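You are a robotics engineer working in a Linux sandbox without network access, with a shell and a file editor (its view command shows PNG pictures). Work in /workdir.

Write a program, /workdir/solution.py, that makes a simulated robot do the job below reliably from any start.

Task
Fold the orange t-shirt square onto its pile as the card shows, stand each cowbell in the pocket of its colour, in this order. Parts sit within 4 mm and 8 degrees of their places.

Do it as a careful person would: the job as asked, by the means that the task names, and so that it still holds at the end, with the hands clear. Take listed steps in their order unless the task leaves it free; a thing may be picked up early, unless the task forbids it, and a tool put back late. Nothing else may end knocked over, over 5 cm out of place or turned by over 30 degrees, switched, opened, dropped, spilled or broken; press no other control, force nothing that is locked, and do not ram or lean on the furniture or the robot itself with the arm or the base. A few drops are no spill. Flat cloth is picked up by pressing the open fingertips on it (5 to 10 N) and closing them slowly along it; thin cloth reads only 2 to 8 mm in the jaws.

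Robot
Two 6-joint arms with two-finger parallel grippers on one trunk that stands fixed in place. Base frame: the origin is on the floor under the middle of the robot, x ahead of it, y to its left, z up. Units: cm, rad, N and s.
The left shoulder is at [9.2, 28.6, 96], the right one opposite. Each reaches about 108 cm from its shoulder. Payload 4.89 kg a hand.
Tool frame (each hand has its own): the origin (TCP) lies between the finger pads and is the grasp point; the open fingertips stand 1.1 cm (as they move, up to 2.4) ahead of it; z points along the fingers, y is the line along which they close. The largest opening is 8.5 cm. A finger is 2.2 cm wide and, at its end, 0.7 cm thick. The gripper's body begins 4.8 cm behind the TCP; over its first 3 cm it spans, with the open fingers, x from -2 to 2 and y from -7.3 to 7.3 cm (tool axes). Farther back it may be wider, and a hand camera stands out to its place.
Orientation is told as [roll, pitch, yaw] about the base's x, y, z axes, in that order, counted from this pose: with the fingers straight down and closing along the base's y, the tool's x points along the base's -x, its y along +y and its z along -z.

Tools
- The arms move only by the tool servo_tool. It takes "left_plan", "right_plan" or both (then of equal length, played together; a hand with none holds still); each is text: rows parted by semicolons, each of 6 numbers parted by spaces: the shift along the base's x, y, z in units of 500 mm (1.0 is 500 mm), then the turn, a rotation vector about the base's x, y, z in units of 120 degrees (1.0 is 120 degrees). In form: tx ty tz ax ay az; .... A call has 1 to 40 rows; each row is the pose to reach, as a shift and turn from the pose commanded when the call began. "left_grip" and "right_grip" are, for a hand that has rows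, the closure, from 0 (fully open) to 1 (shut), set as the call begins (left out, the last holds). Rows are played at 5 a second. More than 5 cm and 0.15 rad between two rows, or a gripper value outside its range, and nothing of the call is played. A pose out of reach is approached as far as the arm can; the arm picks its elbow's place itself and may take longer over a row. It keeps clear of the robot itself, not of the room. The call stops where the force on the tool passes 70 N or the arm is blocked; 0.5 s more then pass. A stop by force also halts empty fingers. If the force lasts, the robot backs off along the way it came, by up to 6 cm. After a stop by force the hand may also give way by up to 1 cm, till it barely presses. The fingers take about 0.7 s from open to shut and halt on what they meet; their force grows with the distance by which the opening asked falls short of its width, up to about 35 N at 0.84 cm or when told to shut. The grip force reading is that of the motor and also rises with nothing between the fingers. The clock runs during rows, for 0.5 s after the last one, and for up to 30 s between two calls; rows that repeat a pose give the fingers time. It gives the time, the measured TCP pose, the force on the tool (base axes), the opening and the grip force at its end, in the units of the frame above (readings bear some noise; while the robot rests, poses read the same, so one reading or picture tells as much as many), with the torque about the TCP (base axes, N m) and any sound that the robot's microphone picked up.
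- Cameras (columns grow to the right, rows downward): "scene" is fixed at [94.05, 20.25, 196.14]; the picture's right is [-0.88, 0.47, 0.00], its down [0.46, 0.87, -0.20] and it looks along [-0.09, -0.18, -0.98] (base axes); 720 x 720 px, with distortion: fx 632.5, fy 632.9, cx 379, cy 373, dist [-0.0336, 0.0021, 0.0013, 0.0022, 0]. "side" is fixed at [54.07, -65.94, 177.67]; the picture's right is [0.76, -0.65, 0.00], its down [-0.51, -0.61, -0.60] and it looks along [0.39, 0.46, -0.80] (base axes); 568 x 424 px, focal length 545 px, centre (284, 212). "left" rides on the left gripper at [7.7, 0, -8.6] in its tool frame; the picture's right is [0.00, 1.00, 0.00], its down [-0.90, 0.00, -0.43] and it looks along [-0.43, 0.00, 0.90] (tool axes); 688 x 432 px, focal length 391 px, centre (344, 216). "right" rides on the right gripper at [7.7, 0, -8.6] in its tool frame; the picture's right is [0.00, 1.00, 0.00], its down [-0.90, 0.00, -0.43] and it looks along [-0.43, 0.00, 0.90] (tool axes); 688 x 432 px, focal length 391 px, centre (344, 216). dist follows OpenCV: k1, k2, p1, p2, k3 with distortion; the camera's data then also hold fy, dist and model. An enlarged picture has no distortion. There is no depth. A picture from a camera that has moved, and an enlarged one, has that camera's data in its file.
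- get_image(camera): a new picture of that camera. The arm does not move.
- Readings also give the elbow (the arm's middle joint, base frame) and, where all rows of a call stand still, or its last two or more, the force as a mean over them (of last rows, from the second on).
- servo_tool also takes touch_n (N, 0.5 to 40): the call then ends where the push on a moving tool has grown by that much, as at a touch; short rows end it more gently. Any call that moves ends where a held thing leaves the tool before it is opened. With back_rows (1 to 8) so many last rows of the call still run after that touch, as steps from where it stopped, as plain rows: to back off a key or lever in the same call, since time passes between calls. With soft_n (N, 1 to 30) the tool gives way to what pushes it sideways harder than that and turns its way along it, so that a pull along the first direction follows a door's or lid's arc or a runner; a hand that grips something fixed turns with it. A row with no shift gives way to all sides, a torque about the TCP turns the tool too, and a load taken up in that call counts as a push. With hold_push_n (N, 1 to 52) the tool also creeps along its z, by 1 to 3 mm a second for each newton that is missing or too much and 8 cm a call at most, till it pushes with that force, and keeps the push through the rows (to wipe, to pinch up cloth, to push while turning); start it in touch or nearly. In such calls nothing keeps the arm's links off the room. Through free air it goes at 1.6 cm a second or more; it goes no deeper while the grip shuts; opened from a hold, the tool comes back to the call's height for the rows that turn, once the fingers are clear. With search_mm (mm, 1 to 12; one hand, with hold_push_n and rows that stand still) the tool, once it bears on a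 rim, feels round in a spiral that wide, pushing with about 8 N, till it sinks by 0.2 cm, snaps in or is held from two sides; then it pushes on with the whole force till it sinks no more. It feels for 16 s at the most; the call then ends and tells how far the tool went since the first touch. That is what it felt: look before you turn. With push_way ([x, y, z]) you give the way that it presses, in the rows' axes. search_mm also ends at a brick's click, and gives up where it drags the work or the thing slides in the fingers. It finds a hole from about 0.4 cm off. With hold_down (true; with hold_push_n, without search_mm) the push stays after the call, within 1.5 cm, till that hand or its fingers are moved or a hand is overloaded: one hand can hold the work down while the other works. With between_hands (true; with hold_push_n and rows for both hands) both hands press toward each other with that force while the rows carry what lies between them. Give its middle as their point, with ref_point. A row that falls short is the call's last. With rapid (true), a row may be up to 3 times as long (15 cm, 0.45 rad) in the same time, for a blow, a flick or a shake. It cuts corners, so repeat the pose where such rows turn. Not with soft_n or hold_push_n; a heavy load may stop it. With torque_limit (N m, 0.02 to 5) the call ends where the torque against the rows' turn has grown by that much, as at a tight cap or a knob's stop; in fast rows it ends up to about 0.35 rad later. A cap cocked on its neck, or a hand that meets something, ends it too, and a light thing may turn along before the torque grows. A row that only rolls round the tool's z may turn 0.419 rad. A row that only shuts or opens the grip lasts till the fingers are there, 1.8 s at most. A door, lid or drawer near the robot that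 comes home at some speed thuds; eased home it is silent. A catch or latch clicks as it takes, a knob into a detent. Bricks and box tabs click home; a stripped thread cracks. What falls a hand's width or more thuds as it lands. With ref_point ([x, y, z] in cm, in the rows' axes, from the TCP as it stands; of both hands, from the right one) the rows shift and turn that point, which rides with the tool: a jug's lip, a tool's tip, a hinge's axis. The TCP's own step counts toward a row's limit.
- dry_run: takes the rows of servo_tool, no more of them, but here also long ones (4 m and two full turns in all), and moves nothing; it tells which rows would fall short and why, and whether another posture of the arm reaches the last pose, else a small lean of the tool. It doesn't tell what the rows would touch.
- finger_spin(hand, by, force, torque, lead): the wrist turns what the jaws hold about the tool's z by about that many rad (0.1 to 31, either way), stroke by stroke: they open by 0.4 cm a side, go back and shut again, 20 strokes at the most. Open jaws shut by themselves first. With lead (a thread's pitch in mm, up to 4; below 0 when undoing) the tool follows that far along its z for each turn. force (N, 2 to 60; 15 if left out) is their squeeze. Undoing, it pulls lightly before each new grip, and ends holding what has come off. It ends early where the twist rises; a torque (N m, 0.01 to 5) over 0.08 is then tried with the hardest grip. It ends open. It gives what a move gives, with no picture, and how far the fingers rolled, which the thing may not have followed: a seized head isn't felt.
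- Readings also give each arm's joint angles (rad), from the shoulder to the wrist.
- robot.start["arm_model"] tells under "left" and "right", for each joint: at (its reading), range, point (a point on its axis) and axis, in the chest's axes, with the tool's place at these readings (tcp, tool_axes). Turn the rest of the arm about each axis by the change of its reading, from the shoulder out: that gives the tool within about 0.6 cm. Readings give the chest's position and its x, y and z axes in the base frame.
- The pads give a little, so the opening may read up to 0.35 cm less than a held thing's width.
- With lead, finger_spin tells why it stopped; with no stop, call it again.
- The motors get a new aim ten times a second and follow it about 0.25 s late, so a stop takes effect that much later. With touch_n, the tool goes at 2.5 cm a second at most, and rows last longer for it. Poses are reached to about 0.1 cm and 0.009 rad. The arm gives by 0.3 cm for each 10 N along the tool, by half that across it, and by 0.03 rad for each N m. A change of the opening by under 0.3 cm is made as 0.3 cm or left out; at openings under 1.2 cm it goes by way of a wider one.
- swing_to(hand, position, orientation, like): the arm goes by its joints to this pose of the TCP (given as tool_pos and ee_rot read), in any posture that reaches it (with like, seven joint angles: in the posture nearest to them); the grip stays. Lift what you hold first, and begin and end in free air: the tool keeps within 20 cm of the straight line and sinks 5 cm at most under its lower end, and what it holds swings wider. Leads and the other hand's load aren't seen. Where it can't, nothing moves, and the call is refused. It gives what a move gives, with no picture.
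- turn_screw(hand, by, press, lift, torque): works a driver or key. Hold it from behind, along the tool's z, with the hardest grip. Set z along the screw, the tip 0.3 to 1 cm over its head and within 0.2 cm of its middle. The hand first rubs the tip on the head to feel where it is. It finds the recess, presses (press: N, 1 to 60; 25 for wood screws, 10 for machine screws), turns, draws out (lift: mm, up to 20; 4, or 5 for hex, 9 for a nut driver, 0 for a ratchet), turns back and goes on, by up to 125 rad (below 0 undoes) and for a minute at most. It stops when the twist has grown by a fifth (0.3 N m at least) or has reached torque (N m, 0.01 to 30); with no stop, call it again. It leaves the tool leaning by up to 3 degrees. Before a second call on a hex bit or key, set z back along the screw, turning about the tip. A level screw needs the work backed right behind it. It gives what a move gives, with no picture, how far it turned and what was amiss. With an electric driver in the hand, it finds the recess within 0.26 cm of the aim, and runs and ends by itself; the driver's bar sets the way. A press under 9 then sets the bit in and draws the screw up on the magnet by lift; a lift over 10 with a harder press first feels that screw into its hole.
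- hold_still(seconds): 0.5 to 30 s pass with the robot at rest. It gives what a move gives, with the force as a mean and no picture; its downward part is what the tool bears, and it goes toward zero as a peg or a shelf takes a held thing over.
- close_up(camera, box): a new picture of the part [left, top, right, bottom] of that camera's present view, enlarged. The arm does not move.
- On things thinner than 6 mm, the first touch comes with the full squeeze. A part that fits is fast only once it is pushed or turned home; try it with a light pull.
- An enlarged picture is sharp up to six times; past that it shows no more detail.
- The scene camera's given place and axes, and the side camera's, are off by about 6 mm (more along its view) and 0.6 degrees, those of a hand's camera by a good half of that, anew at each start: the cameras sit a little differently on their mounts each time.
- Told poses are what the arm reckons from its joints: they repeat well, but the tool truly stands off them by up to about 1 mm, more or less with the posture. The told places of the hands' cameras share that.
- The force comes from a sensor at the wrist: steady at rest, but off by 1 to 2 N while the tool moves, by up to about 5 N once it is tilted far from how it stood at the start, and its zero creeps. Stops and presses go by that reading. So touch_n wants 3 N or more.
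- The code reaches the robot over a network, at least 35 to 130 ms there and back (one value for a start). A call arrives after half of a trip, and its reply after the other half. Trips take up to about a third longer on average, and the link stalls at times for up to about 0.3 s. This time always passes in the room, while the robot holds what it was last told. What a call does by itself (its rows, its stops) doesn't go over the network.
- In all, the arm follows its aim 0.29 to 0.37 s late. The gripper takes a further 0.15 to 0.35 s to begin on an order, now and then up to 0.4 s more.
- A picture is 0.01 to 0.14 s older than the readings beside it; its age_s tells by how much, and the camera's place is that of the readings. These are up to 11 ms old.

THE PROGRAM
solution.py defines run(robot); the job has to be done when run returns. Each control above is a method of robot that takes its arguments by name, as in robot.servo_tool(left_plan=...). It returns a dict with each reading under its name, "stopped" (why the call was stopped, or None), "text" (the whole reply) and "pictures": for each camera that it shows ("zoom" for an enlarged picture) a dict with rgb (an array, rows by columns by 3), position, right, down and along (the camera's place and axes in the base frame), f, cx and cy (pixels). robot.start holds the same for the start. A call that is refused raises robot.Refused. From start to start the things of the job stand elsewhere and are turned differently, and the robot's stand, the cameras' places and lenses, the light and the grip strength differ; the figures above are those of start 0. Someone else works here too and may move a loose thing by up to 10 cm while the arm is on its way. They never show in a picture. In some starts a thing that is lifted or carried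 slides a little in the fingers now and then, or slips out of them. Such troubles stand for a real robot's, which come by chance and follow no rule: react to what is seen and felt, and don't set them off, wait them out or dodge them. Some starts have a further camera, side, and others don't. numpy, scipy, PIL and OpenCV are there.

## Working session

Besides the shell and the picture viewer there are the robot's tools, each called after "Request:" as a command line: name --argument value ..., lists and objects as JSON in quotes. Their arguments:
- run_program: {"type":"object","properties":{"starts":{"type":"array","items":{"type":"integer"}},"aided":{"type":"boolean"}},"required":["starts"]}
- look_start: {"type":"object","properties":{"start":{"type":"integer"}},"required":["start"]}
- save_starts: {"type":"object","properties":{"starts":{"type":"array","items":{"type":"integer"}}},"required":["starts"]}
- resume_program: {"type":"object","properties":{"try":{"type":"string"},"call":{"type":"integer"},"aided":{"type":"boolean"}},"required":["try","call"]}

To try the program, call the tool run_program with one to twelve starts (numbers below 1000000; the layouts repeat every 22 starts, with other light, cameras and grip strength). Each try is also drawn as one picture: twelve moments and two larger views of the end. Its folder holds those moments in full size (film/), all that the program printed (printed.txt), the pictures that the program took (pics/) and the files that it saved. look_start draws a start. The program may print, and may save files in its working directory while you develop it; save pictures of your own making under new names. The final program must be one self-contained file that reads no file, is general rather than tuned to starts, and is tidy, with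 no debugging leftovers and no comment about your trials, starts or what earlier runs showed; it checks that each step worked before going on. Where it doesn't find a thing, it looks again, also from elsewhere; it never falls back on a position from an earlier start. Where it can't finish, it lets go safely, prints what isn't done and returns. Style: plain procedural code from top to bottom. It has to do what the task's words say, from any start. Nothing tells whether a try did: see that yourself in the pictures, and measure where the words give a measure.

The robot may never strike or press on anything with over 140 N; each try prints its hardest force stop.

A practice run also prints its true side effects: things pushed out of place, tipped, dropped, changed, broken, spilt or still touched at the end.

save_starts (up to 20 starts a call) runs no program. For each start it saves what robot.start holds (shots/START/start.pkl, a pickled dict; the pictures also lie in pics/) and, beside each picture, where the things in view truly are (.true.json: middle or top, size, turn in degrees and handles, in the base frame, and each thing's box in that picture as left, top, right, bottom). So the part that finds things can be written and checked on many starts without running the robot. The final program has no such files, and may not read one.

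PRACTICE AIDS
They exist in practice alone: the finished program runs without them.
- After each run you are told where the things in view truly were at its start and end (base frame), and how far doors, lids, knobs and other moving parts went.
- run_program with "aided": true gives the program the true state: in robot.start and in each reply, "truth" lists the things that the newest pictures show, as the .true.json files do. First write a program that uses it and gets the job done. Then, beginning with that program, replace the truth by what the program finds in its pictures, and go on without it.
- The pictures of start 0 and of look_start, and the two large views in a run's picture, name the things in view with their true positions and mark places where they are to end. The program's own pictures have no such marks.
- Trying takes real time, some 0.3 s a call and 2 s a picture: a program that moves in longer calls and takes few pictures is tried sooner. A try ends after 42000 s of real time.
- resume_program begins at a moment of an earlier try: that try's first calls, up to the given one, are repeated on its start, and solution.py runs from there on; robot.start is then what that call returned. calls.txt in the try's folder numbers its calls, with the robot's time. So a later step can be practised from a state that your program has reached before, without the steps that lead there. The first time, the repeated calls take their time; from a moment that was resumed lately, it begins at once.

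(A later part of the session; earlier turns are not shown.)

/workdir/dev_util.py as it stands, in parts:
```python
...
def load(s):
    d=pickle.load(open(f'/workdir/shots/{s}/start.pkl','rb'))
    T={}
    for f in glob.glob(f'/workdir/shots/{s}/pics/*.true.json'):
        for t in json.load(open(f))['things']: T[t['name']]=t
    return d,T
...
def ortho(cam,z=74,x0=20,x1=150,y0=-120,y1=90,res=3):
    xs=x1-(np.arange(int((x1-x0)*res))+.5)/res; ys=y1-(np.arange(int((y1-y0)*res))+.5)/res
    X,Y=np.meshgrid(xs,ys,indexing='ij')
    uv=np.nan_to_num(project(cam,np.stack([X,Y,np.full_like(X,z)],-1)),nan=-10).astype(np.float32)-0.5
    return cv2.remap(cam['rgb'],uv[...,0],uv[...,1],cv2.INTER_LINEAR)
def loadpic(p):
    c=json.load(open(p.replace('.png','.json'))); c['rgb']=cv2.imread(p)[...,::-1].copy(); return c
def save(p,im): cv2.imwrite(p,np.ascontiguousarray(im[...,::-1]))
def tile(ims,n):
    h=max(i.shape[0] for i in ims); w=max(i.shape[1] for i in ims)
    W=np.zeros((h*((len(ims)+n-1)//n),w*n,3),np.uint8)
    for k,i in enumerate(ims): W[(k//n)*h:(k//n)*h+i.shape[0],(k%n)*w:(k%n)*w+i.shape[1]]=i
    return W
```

View /workdir/tmp/o.jpg

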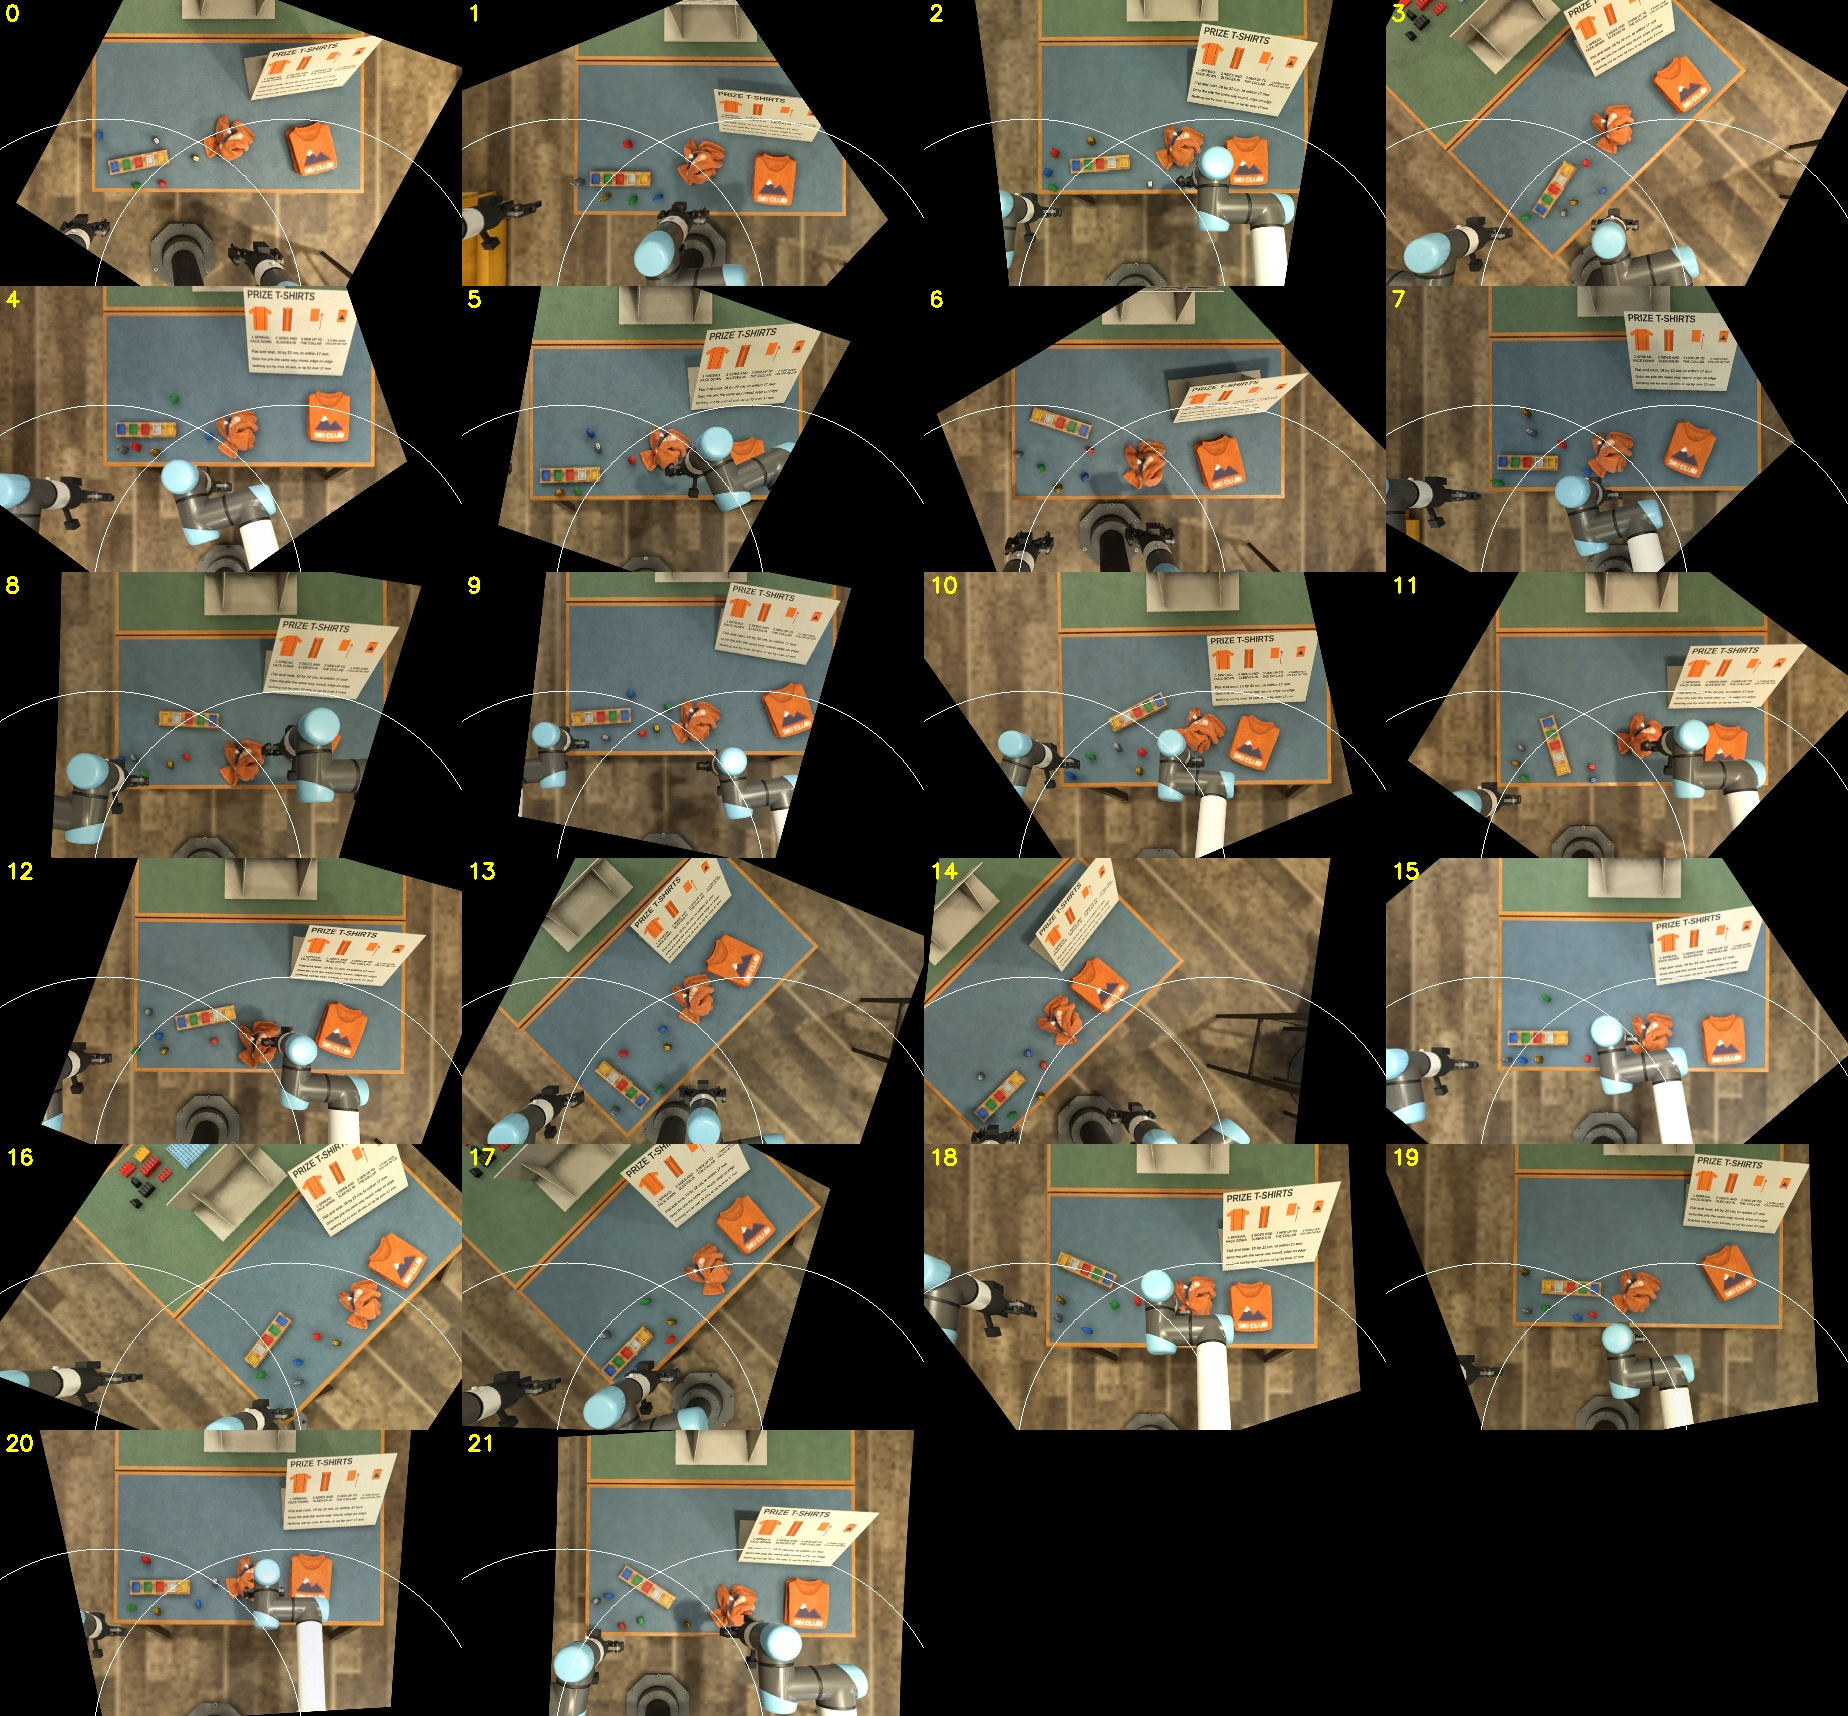

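```bash
cd /workdir; mkdir -p exp; cat > exp/lib0.py <<'EOF'
import time, json, pickle
import numpy as np, cv2
from scipy.spatial.transform import Rotation as Rot
R0=np.diag([-1.,1.,-1.])
S={}
def rot_of(r,h): return Rot.from_euler('xyz',r[h+'_ee_rot']).as_matrix()@R0
def ori(yaw=0,tilt=0,toward=0):
    ax=np.array([np.sin(np.radians(toward)),-np.cos(np.radians(toward)),0])
    return Rot.from_rotvec(ax*np.radians(tilt)).as_matrix()@Rot.from_euler('z',yaw,degrees=True).as_matrix()@R0
def note(r,tag=''):
    S['r']=r
    if r.get('truth'): S['truth']=r['truth']
    print(f"{tag} t={r.get('time')} real={time.time()-S['t0']:.0f} stop={r.get('stopped')}",*[f"{h[0]} {r[h+'_tool_pos']} F{r[h+'_contact_force']} w{r[h+'_gripper_width']} g{r[h+'_finger_force']}" for h in('left','right') if h+'_tool_pos' in r],flush=True)
    return r
def init(robot):
    S['robot']=robot; S['t0']=time.time(); r=robot.start; note(r,'start'); sync()
def sync(hs=('left','right')):
    for h in hs: S[h]=(np.array(S['r'][h+'_tool_pos']),rot_of(S['r'],h))
def rows(h,poses):
    p0,Ra=S[h]
    return '; '.join(' '.join('%.5f'%v for v in [*((p-p0)/50),*(Rot.from_matrix(R@Ra.T).as_rotvec()/np.radians(120))]) for p,R in poses)
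def play(plans,tag='',**kw):
    n=len(next(iter(plans.values())))
    for i in range(0,n,40):
        a={h+'_plan':rows(h,P[i:i+40]) for h,P in plans.items()}
        r=note(S['robot'].servo_tool(**a,**kw),tag)
        if r['stopped']:
            sync(list(plans)); return r
        for h,P in plans.items(): S[h]=P[min(i+40,n)-1]
    return r
def line(a,b,n):
    rv=Rot.from_matrix(b[1]@a[1].T).as_rotvec()
    return [(a[0]+(b[0]-a[0])*k/n,Rot.from_rotvec(rv*k/n).as_matrix()@a[1]) for k in range(1,n+1)]
def move(step=4.5,n=1,hold=0,tag='',left=None,right=None,**kw):
    G={}
    for h,g in (('left',left),('right',right)):
        if g is None: continue
        if not isinstance(g,tuple): g=(g,S[h][1])
        G[h]=(np.array(g[0],float),g[1])
        n=max(n,int(np.ceil(np.linalg.norm(G[h][0]-S[h][0])/step)),int(np.ceil(Rot.from_matrix(G[h][1]@S[h][1].T).magnitude()/0.14)))
    return play({h:line(S[h],g,n)+[g]*hold for h,g in G.items()},tag,**kw)
def grip(h,g,n=4,**kw): return play({h:[S[h]]*n},'grip',**{h+'_grip':g},**kw)
def pic(c):
    r=S['robot'].get_image(camera=c)
    if r.get('truth'): S['truth']=r['truth']
    return r['pictures'][c]
def things():
    t=S['truth']
    if isinstance(t,dict): t=t['things']
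    return {x['name']:x for x in t}
EOF
cat > exp/e1.py <<'EOF'
def run(robot):
    init(robot)
    print(robot.start.keys()); print(S.get('truth'))
    c=np.array(things()['orange t-shirt']['centre'])
    r=move(right=[c[0]-8,c[1],104]); print(r['text']); print(r.keys(), r['pictures'].keys())
    p=pic('right')
    r=robot.close_up(camera='scene',box=[270,270,400,400]); print(r['text']); print({k:v for k,v in r['pictures']['zoom'].items() if k!='rgb'},r['pictures']['zoom']['rgb'].shape)
    r=robot.close_up(camera='side',box=[330,130,568,380]); print(r['text'])
    move(right=[c[0],c[1],92])
    r=move(right=[c[0],c[1],79],step=2); print(r['text'])
    r=grip('right',1,6); print(r['text'])
    move(right=[c[0]-5,c[1],100],step=3)
    pic('side')
    r=move(right=[c[0]-15,c[1],130],step=3,hold=3); print(r['text'])
    pic('side');pic('scene')
    print(things())
    r=move(right=[50,-10,130],step=3,hold=3)
    r=move(left=([50,50,105],ori(0,80,-90))); print(r['text'])
    pic('left');pic('right');pic('scene')
    print(things())
EOF
cat exp/lib0.py exp/e1.py > solution.py
```

```text
(no output)
```

Request:
run_program --starts '[0]' --aided true

```text
start 0: the program ran to its end; ended at 21 s after 17 calls; force stops 0; side effects: prize tee is still touched; picture: runs/003_start0/film.png
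truly, at the start (base frame, cm): orange t-shirt middle [86.2, -13.4, 77.5], its own corners (two of the hem, then the upper outer ends) [[81.6, -12.6, 74.3], [85.3, -14.4, 74.1], [88.3, -21.7, 74.1], [87.4, -3.0, 74.1]], the middle of its top edge [91.7, -13.7, 74.7], 21% lying open; prize board middle [76.4, 27.4, 75.2], turned 11.0 degrees; gold cowbell middle [78.5, 1.9, 76.9], turned -111.0 degrees; silver cowbell middle [86.3, 19.3, 76.9], turned 32.0 degrees; red cowbell middle [66.8, 16.7, 76.9], turned 55.0 degrees; green cowbell middle [65.8, 28.0, 76.9], turned 83.0 degrees; blue cowbell middle [88.4, 44.9, 76.9], turned 5.0 degrees
truly, at the end (base frame, cm): orange t-shirt middle [51.2, -9.7, 121.1], its own corners (two of the hem, then the upper outer ends) [[47.0, -10.0, 119.4], [50.6, -9.6, 118.7], [56.9, -10.1, 108.5], [45.9, -7.0, 109.9]], the middle of its top edge [55.5, -9.8, 119.5], 12% lying open; prize board middle [76.4, 27.4, 75.2], turned 11.0 degrees; gold cowbell middle [78.5, 1.9, 76.9], turned -111.0 degrees; silver cowbell middle [86.3, 19.3, 76.9], turned 32.0 degrees; red cowbell middle [66.8, 16.7, 76.9], turned 55.0 degrees; green cowbell middle [65.8, 28.0, 76.9], turned 83.0 degrees; blue cowbell middle [88.4, 44.9, 76.9], turned 5.0 degrees
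], 'yaw': 83.0, 'tilt': 0, 'foot_top_z': [74.0, 79.9]}, 'blue cowbell': {'name': 'blue cowbell', 'centre': [88.4, 44.9, 76.9], 'size': [3.7, 2.5, 5.9], 'yaw': 5.0, 'tilt': 0, 'foot_top_z': [74.0, 79.9]}}
 t=18.1 real=542 stop=None l [61.43, 41.52, 107.69] F[-0.4, 0.0, -0.3] w8.5 g0.0 r [51.11, -9.98, 126.4] F[0.4, 0.3, -0.7] w1.17 g32.9
 t=20.8 real=620 stop=None l [50.0, 50.0, 104.99] F[4.0, -0.2, -0.2] w8.5 g0.1 r [51.11, -10.0, 126.38] F[0.5, 0.3, -1.0] w1.17 g32.4
time: 20.8
left_tool_pos: [50.0, 50.0, 104.99]
left_ee_rot: [-1.394, -0.002, 0.0]
left_contact_force: [4.0, -0.2, -0.2]
left_torque: [0.01, 0.05, -0.53]
left_gripper_width: 8.5
left_finger_force: 0.1
left_joint angles: [-0.876, 0.36, 0.0, 1.655, 0.67, 0.888, -1.428]
left_elbow: [16.09, 53.01, 135.8]
right_tool_pos: [51.11, -10.0, 126.38]
right_ee_rot: [-0.002, -0.002, -0.002]
right_contact_force: [0.5, 0.3, -1.0]
right_torque: [-0.03, 0.07, -0.02]
right_gripper_width: 1.17
right_finger_force: 32.4
right_joint angles: [0.374, 0.154, 0.0, 1.091, 1.246, 1.573, 0.375]
right_elbow: [11.79, -38.99, 138.0]
left joints allow a turn about the tool's z of: [1.571, -4.363]
chest position: [-0.01, 0.02, 95.99]
chest axes: [[1.0, 0.0001, 0.0], [-0.0001, 1.0, -0.0001], [0.0, 0.0001, 1.0]]
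{'orange t-shirt': {'name': 'orange t-shirt', 'centre': [51.2, -9.7, 121.1], 'corners': [[41.4, -10.1, 118.7], [58.4, -12.6, 115.4], [59.6, -3.8, 116.7], [43.8, -3.9, 118.2]], 'top_z': 130.2, 'own_corners': [[47.0, -10.0, 119.4], [50.6, -9.6, 118.7], [57.0, -10.0, 108.5], [45.9, -7.0, 109.9]], 'lies_open': 0.12, 'neck': [55.5, -9.8, 119.5]}, 'prize board': {'name': 'prize board', 'centre': [76.4, 27.4, 75.2], 'size': [6.6, 27.0, 2.4], 'yaw': 11.0, 'tilt': 0, 'foot_top_z': [74.0, 76.4]}, 'gold cowbell': {'name': 'gold cowbell', 'centre': [78.5, 1.9, 76.9], 'size': [3.7, 2.5, 5.9], 'yaw': -111.0, 'tilt': 0, 'foot_top_z': [74.0, 79.9]}, 'silver cowbell': {'name': 'silver cowbell', 'centre': [86.3, 19.3, 76.9], 'size': [3.7, 2.5, 5.9], 'yaw': 32.0, 'tilt': 0, 'foot_top_z': [74.0, 79.9]}, 'red cowbell': {'name': 'red cowbell', 'centre': [66.8, 16.7, 76.9], 'size': [3.7, 2.5, 5.9], 'yaw': 55.0, 'tilt': 0, 'foot_top_z': [74.0, 79.9]}, 'green cowbell': {'name': 'green cowbell', 'centre': [65.8, 28.0, 76.9], 'size': [3.7, 2.5, 5.9], 'yaw': 83.0, 'tilt': 0, 'foot_top_z': [74.0, 79.9]}, 'blue cowbell': {'name': 'blue cowbell', 'centre': [88.4, 44.9, 76.9], 'size': [3.7, 2.5, 5.9], 'yaw': 5.0, 'tilt': 0, 'foot_top_z': [74.0, 79.9]}}
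```

```bash
cd /workdir; ls runs/003_start0 runs/003_start0/*/; cat runs/003_start0/calls.txt | cut -c1-150; grep -a "real=" runs/003_start0/printed.txt | cut -c1-200; grep -a -v "real=" runs/003_start0/printed.txt | grep -av "^left_\|^right_\|^chest" | cut -c1-400
```

```text
runs/003_start0:
calls.txt
film
film.png
pics
printed.txt
solution.py

runs/003_start0/film/:
00_0s.png
01_6s.png
02_6s.png
03_12s.png
04_12s.png
05_15s.png
06_15s.png
07_21s.png
08_21s.png
09_21s.png
10_21s.png
11_21s.png

runs/003_start0/pics/:
000_left.json
000_left.png
000_right.json
000_right.png
000_scene.json
000_scene.png
000_side.json
000_side.png
002_right.json
002_right.png
003_zoom.json
003_zoom.png
004_zoom.json
004_zoom.png
011_side.json
011_side.png
013_side.json
013_side.png
014_scene.json
014_scene.png
018_left.json
018_left.png
019_right.json
019_right.png
020_scene.json
020_scene.png
1 2.0 s servo_tool
2 2.0 s get_image
3 2.1 s close_up
4 2.2 s close_up
5 3.7 s servo_tool
6 5.9 s servo_tool
7 9.8 s servo_tool
8 12.1 s servo_tool
9 12.2 s get_image
10 14.9 s servo_tool
11 15.0 s get_image
12 15.1 s get_image
13 18.1 s servo_tool
14 20.8 s servo_tool
15 20.9 s get_image
16 21.0 s get_image
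17 21.1 s get_image
start t=0.0 real=0 stop=None l [61.43, 41.52, 107.69] F[0.0, 0.0, 0.0] w8.5 g0.1 r [55.27, -9.39, 111.6] F[0.0, 0.0, 0.0] w8.5 g0.1
 t=2.0 real=6 stop=None l [61.43, 41.52, 107.69] F[-0.3, -0.2, -0.3] w8.5 g0.1 r [78.25, -13.35, 103.97] F[0.6, 0.0, 0.5] w8.5 g0.0
 t=3.7 real=15 stop=None l [61.44, 41.52, 107.68] F[0.0, -0.1, -0.1] w8.5 g0.1 r [86.25, -13.4, 91.94] F[0.3, 0.2, 0.0] w8.5 g0.1
 t=5.9 real=60 stop=None l [61.43, 41.52, 107.69] F[-0.1, 0.0, 0.0] w8.5 g0.0 r [86.2, -13.41, 79.04] F[0.2, 0.5, 0.5] w8.5 g0.4
grip t=9.8 real=238 stop=None l [61.42, 41.52, 107.69] F[-0.2, 0.2, 0.0] w8.5 g0.1 r [86.19, -13.46, 79.04] F[0.1, -0.2, 2.4] w1.21 g33.9
 t=12.1 real=336 stop=None l [61.43, 41.52, 107.69] F[-0.3, 0.2, 0.2] w8.5 g0.0 r [81.24, -13.39, 99.97] F[0.6, 0.4, -0.8] w1.17 g31.9
 t=14.9 real=438 stop=None l [61.44, 41.53, 107.68] F[0.3, 0.3, 0.1] w8.5 g0.0 r [72.28, -13.4, 126.39] F[0.0, 0.4, -0.8] w1.17 g32.4
 t=18.1 real=542 stop=None l [61.43, 41.52, 107.69] F[-0.4, 0.0, -0.3] w8.5 g0.0 r [51.11, -9.98, 126.4] F[0.4, 0.3, -0.7] w1.17 g32.9
 t=20.8 real=620 stop=None l [50.0, 50.0, 104.99] F[4.0, -0.2, -0.2] w8.5 g0.1 r [51.11, -10.0, 126.38] F[0.5, 0.3, -1.0] w1.17 g32.4
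dict_keys(['stopped', 'text', 'time', 'left_tool_pos', 'left_ee_rot', 'left_contact_force', 'left_torque', 'left_gripper_width', 'left_finger_force', 'left_joint angles', 'left_elbow', 'right_tool_pos', 'right_ee_rot', 'right_contact_force', 'right_torque', 'right_gripper_width', 'right_finger_force', 'right_joint angles', 'right_elbow', 'chest position', 'chest axes', 'truth', 'pictures', 'arm_mo
[{'name': 'orange t-shirt', 'centre': [86.2, -13.4, 77.5], 'corners': [[77.2, -13.3, 74.2], [88.5, -24.8, 75.1], [97.4, -11.6, 74.1], [85.5, -1.9, 74.2]], 'top_z': 85.8, 'own_corners': [[81.6, -12.6, 74.3], [85.3, -14.4, 74.1], [88.3, -21.7, 74.1], [87.4, -3.0, 74.1]], 'lies_open': 0.21, 'neck': [91.7, -13.7, 74.7]}, {'name': 'prize board', 'centre': [76.4, 27.4, 75.2], 'size': [6.6, 27.0, 2.4], '
time: 2.0
right joints allow a turn about the tool's z of: [2.793, -3.142]
dict_keys(['stopped', 'text', 'time', 'left_tool_pos', 'left_ee_rot', 'left_contact_force', 'left_torque', 'left_gripper_width', 'left_finger_force', 'left_joint angles', 'left_elbow', 'right_tool_pos', 'right_ee_rot', 'right_contact_force', 'right_torque', 'right_gripper_width', 'right_finger_force', 'right_joint angles', 'right_elbow', "right joints allow a turn about the tool's z of", 'chest po
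5.52 times; it has an f, cx and cy of its own
{'position': array([ 94.05,  20.25, 196.14]), 'right': array([-0.8842,  0.467 ,  0.    ]), 'down': array([ 0.4574,  0.866 , -0.2023]), 'along': array([-0.0945, -0.1789, -0.9793]), 'f': 3491.2, 'cx': 603.8, 'cy': 570.5, 'age_s': 0.089} (720, 720, 3)
1.70 times; it has an f, cx and cy of its own
time: 5.9
right joints allow a turn about the tool's z of: [2.793, -3.142]
time: 9.8
right joints allow a turn about the tool's z of: [2.793, -3.142]
time: 14.9
right hand out of reach, approached as far as the arm can: row 10 (row 10: joint 3 at its end (1 is at the shoulder); short by 0.9 cm and 0.0 rad)
right joints allow a turn about the tool's z of: [2.793, -3.142]
{'orange t-shirt': {'name': 'orange t-shirt', 'centre': [72.3, -13.1, 121.2], 'corners': [[62.6, -13.5, 118.7], [79.5, -16.2, 113.8], [80.7, -7.2, 116.7], [65.0, -7.3, 118.1]], 'top_z': 130.2, 'own_corners': [[68.1, -13.4, 119.4], [71.8, -13.0, 118.7], [78.3, -13.9, 108.5], [67.1, -10.5, 109.9]], 'lies_open': 0.12, 'neck': [76.7, -13.2, 119.5]}, 'prize board': {'name': 'prize board', 'centre': [76
time: 20.8
left joints allow a turn about the tool's z of: [1.571, -4.363]
{'orange t-shirt': {'name': 'orange t-shirt', 'centre': [51.2, -9.7, 121.1], 'corners': [[41.4, -10.1, 118.7], [58.4, -12.6, 115.4], [59.6, -3.8, 116.7], [43.8, -3.9, 118.2]], 'top_z': 130.2, 'own_corners': [[47.0, -10.0, 119.4], [50.6, -9.6, 118.7], [57.0, -10.0, 108.5], [45.9, -7.0, 109.9]], 'lies_open': 0.12, 'neck': [55.5, -9.8, 119.5]}, 'prize board': {'name': 'prize board', 'centre': [76.4, 
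```

View /workdir/runs/003_start0/film.png

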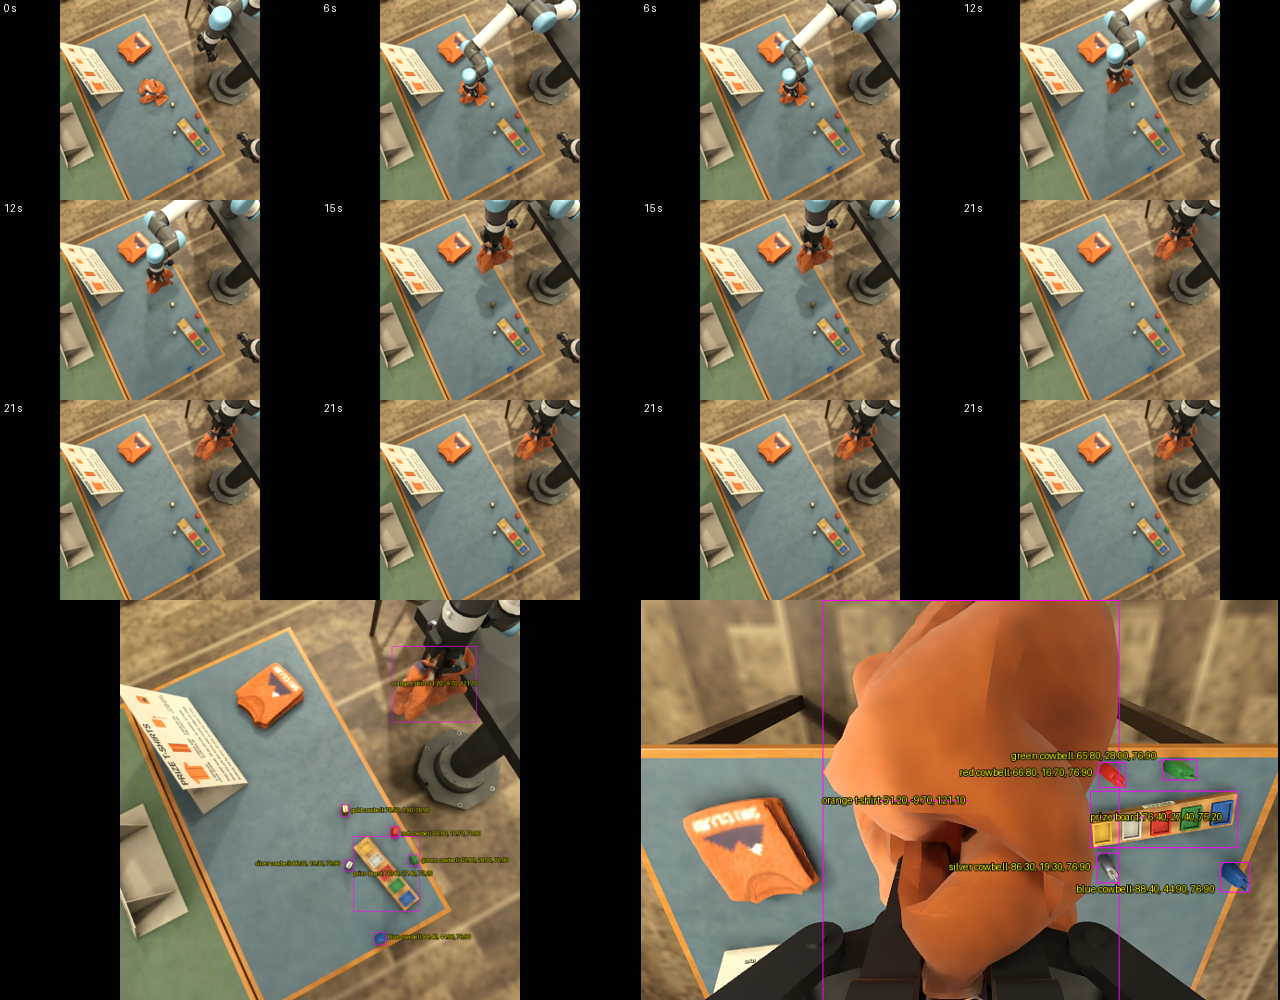

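```bash
cd /workdir; python3 -c "
from dev_util import *
p='runs/003_start0/pics/'
save('tmp/a.jpg',tile([loadpic(p+n+'.png')['rgb'] for n in ['003_zoom','004_zoom','002_right','018_left']],2))
"
```

```text
(no output)
```

View /workdir/tmp/a.jpg

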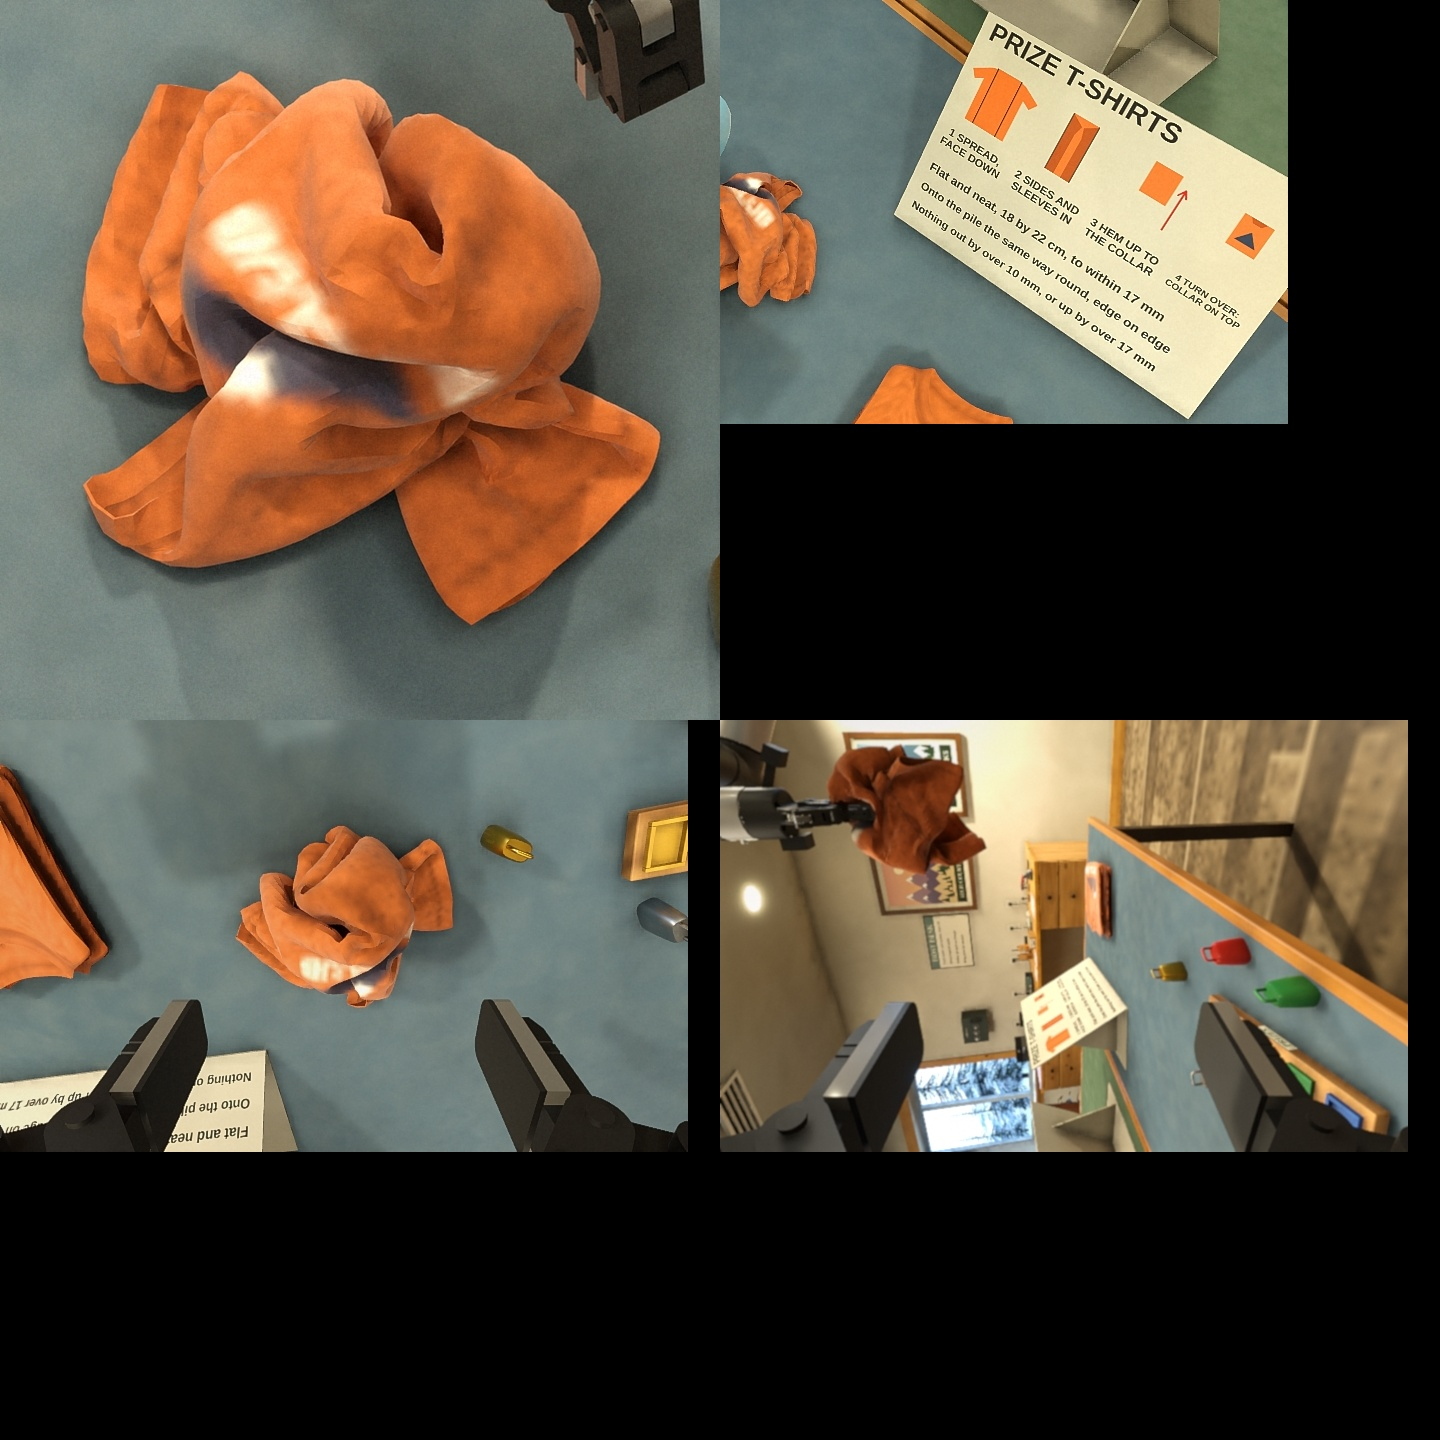

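```bash
cd /workdir; python3 -c "
from dev_util import *
p='runs/003_start0/pics/'
d,T=load(0); sh=T['orange t-shirt']
ims=[]
for n in ['003_zoom','002_right']:
    c=loadpic(p+n+'.png'); res=20
    o=ortho(c,74.5,70,102,-30,2,res)
    for k,q in enumerate(sh['own_corners']+[sh['neck']]):
        u=(int((2-q[1])*res),int((102-q[0])*res)); cv2.circle(o,u,5,(0,255,0),-1); cv2.putText(o,str(k),u,0,0.8,(0,255,255),2)
    for g in range(0,32,5): cv2.line(o,(0,(g+2)*res),(12,(g+2)*res),(255,255,255),2); cv2.line(o,((g+2)*res,0),((g+2)*res,12),(255,255,255),2)
    ims.append(o)
save('tmp/a.jpg',tile(ims,2))
"
```

```text
(no output)
```

View /workdir/tmp/a.jpg

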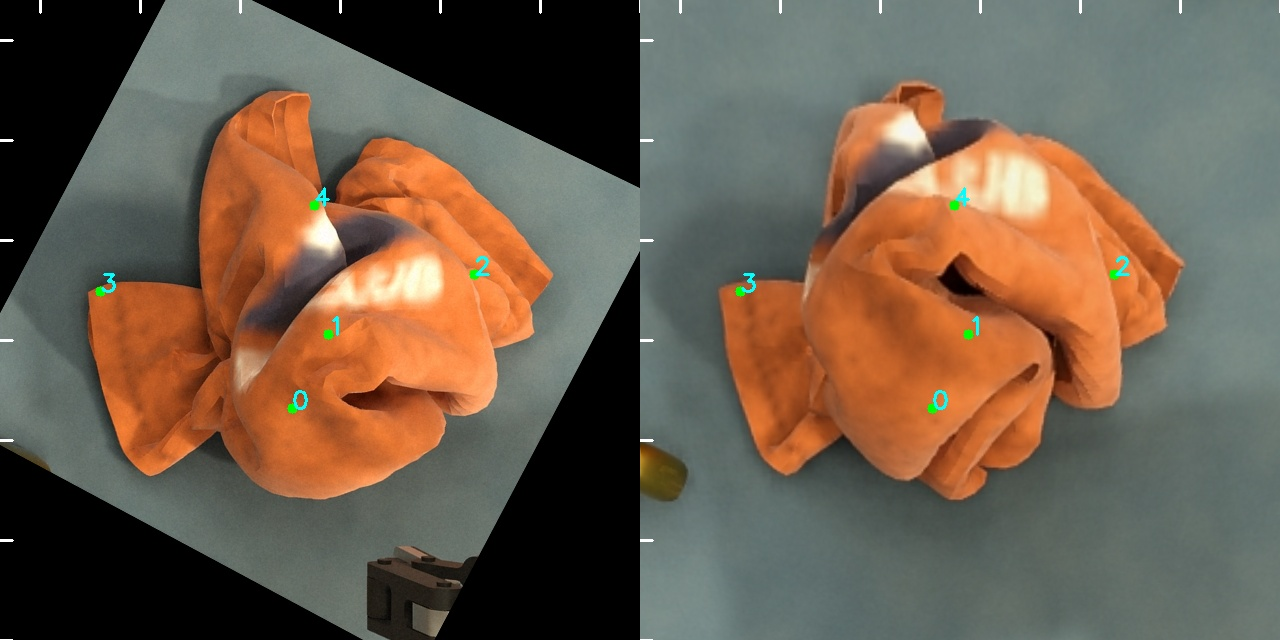

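```bash
cd /workdir; python3 - <<'EOF'
from dev_util import *
sig={tuple(load(s)[0]['left_tool_pos'][:2]):s for s in range(40)}
open('exp/sig.py','w').write('SIG=%r\n'%sig+'''
def which(robot):
    p=robot.start['left_tool_pos']
    return min(SIG.items(),key=lambda kv:abs(kv[0][0]-p[0])+abs(kv[0][1]-p[1]))[1]
''')
EOF
cat > exp/e2.py <<'EOF'
def ahead(w): return 2.4-(5.67-np.sqrt(32.5-(w/2-0.6)**2))
def heapframe():
    oc=np.array(things()['orange t-shirt']['own_corners'])[:,:2]
    a,b=np.array([88.3,-21.7]),np.array([87.4,-3.0])
    th=np.arctan2(*(oc[3]-oc[2])[::-1])-np.arctan2(*(b-a)[::-1])
    M=np.array([[np.cos(th),-np.sin(th)],[np.sin(th),np.cos(th)]])
    return (lambda p: M@(np.array(p)-a)+oc[2]), np.degrees(th)
def sh():
    t=things().get('orange t-shirt'); print('   SHIRT',{k:t[k] for k in('centre','own_corners','neck','lies_open','top_z')} if t else None)
def at(xy,z,R,w=0): return (np.array([*xy,z])-R[:,2]*ahead(w),R)
def zoom(c,P,half):
    cam=S['robot'].start['pictures'][c]; q=np.array(P)-cam['position']; d=q@cam['along']
    u=cam['cx']+cam['f']*(q@cam['right'])/d; v=cam['cy']+cam['f']*(q@cam['down'])/d; h=half*cam['f']/d
    H,W=cam['rgb'].shape[:2]
    try:
        r=S['robot'].close_up(camera=c,box=[int(max(0,u-h)),int(max(0,v-h)),int(min(W,u+h)),int(min(H,v+h))])
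        if r.get('truth'): S['truth']=r['truth']
    except Exception as e: print('zoom',e)
def both(): pic('scene'); pic('side'); sh()
def run(robot):
    import os
    init(robot); s=which(robot); print('START',s,os.getcwd(),time.time())
    F,th=heapframe()
    if s==7:
        T=things(); b=T['prize board']; c=b['centre']
        R=ori(b['yaw']-90)
        move(left=(np.array([c[0],c[1],92]),ori(b['yaw'])),right=[70,-55,100]); pic('left'); pic('right')
        print(robot.close_up(camera='left',box=[194,100,494,290])['text'])
        move(left=(np.array([c[0],c[1],80]),R)); move(left=[c[0],c[1],76.3],step=2)
        grip('left',1,1); move(left=[c[0],c[1],80],step=2,hold=2); both(); print(things()['prize board'])
        move(left=[c[0],c[1],76.35],step=2); grip('left',0,1); move(left=[c[0],c[1],95])
        move(right=[70,-52,86],right_grip=1); r=move(right=[70,-52,76],touch_n=4); print(r['text']); pic('right')
        z=S['right'][0][2]
        move(right=[70,-52,z-0.3],hold=2);move(right=[67,-52,z-0.3],step=1,hold=1); move(right=[67,-52,100]); both()
        return
    w=5.0; g=1-w/8.5
    pl=F((85.3,-4.2)); pr=F((89.6,-23.4))
    Rl=ori(th-90,15,th-90); Rr=ori(th+90-38,15,th+90-38)
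    if s==29:
        pl=F((95.5,-8.5)); Rl=ori(th,0)
    one= s in (27,29)
    kw=lambda l,r: dict(left=l) if one else dict(left=l,right=r)
    gk=lambda g: dict(left_grip=g) if one else dict(left_grip=g,right_grip=g)
    if one: move(right=[45,-50,105])
    move(**kw(at(pl+[0,3],92,Rl,w),at(pr-[0,3],92,Rr,w)),**gk(g))
    pic('left');pic('right')
    r=move(**kw(at(pl,74.25,Rl,w),at(pr,74.45,Rr,w)),step=4,hold=1,tag='down'); print(r['text'][-300:])
    pic('left');pic('right')
    if s==5:
        r=move(**kw(S['left'],S['right']),n=3,hold_push_n=7,tag='push'); 
        r=move(**kw(S['left'],S['right']),n=2,hold_push_n=7,**gk(0.7),tag='half')
        r=move(**kw(S['left'],S['right']),n=3,hold_push_n=7,**gk(1),tag='shut'); sync()
    else:
        up=np.array([0,0,0.1])
        move(**kw(S['left'][0]+up,S['right'][0]+up),n=4,**gk(1),tag='shut')
    pic('left');pic('right')
    c=(pl+pr)/2; y0=-5 if s in(5,27) else -12
    if one:
        move(left=([pl[0],pl[1],105],ori(th-90) if s==27 else ori(th)),step=4,tag='lift'); both()
        move(left=[45,0,125],right=([40,-45,95],ori(0,85,85)),step=4,hold=2,tag='lift'); both(); pic('right')
        return
    move(left=([pl[0],pl[1]+4,98],ori(-90,10,-90)),right=([pr[0],pr[1]-4,98],ori(90,10,90)),step=4,tag='lift'); both(); pic('left');pic('right')
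    move(left=([62,y0+19,123],ori(-90,30,-90)),right=([62,y0-19,123],ori(90,30,90)),step=4,tag='lift2'); both(); pic('left');pic('right')
    for half in (21,22.5,24,25.5,27):
        r=move(left=[62,y0+half,123],right=[62,y0-half,123],tag='stretch')
        if r['right_contact_force'][1]-r['left_contact_force'][1]>7: break
    both(); pic('left');pic('right'); zoom('side',[62,y0,103],35)
EOF
cat exp/lib0.py exp/sig.py exp/e2.py > solution.py
```

```text
(no output)
```

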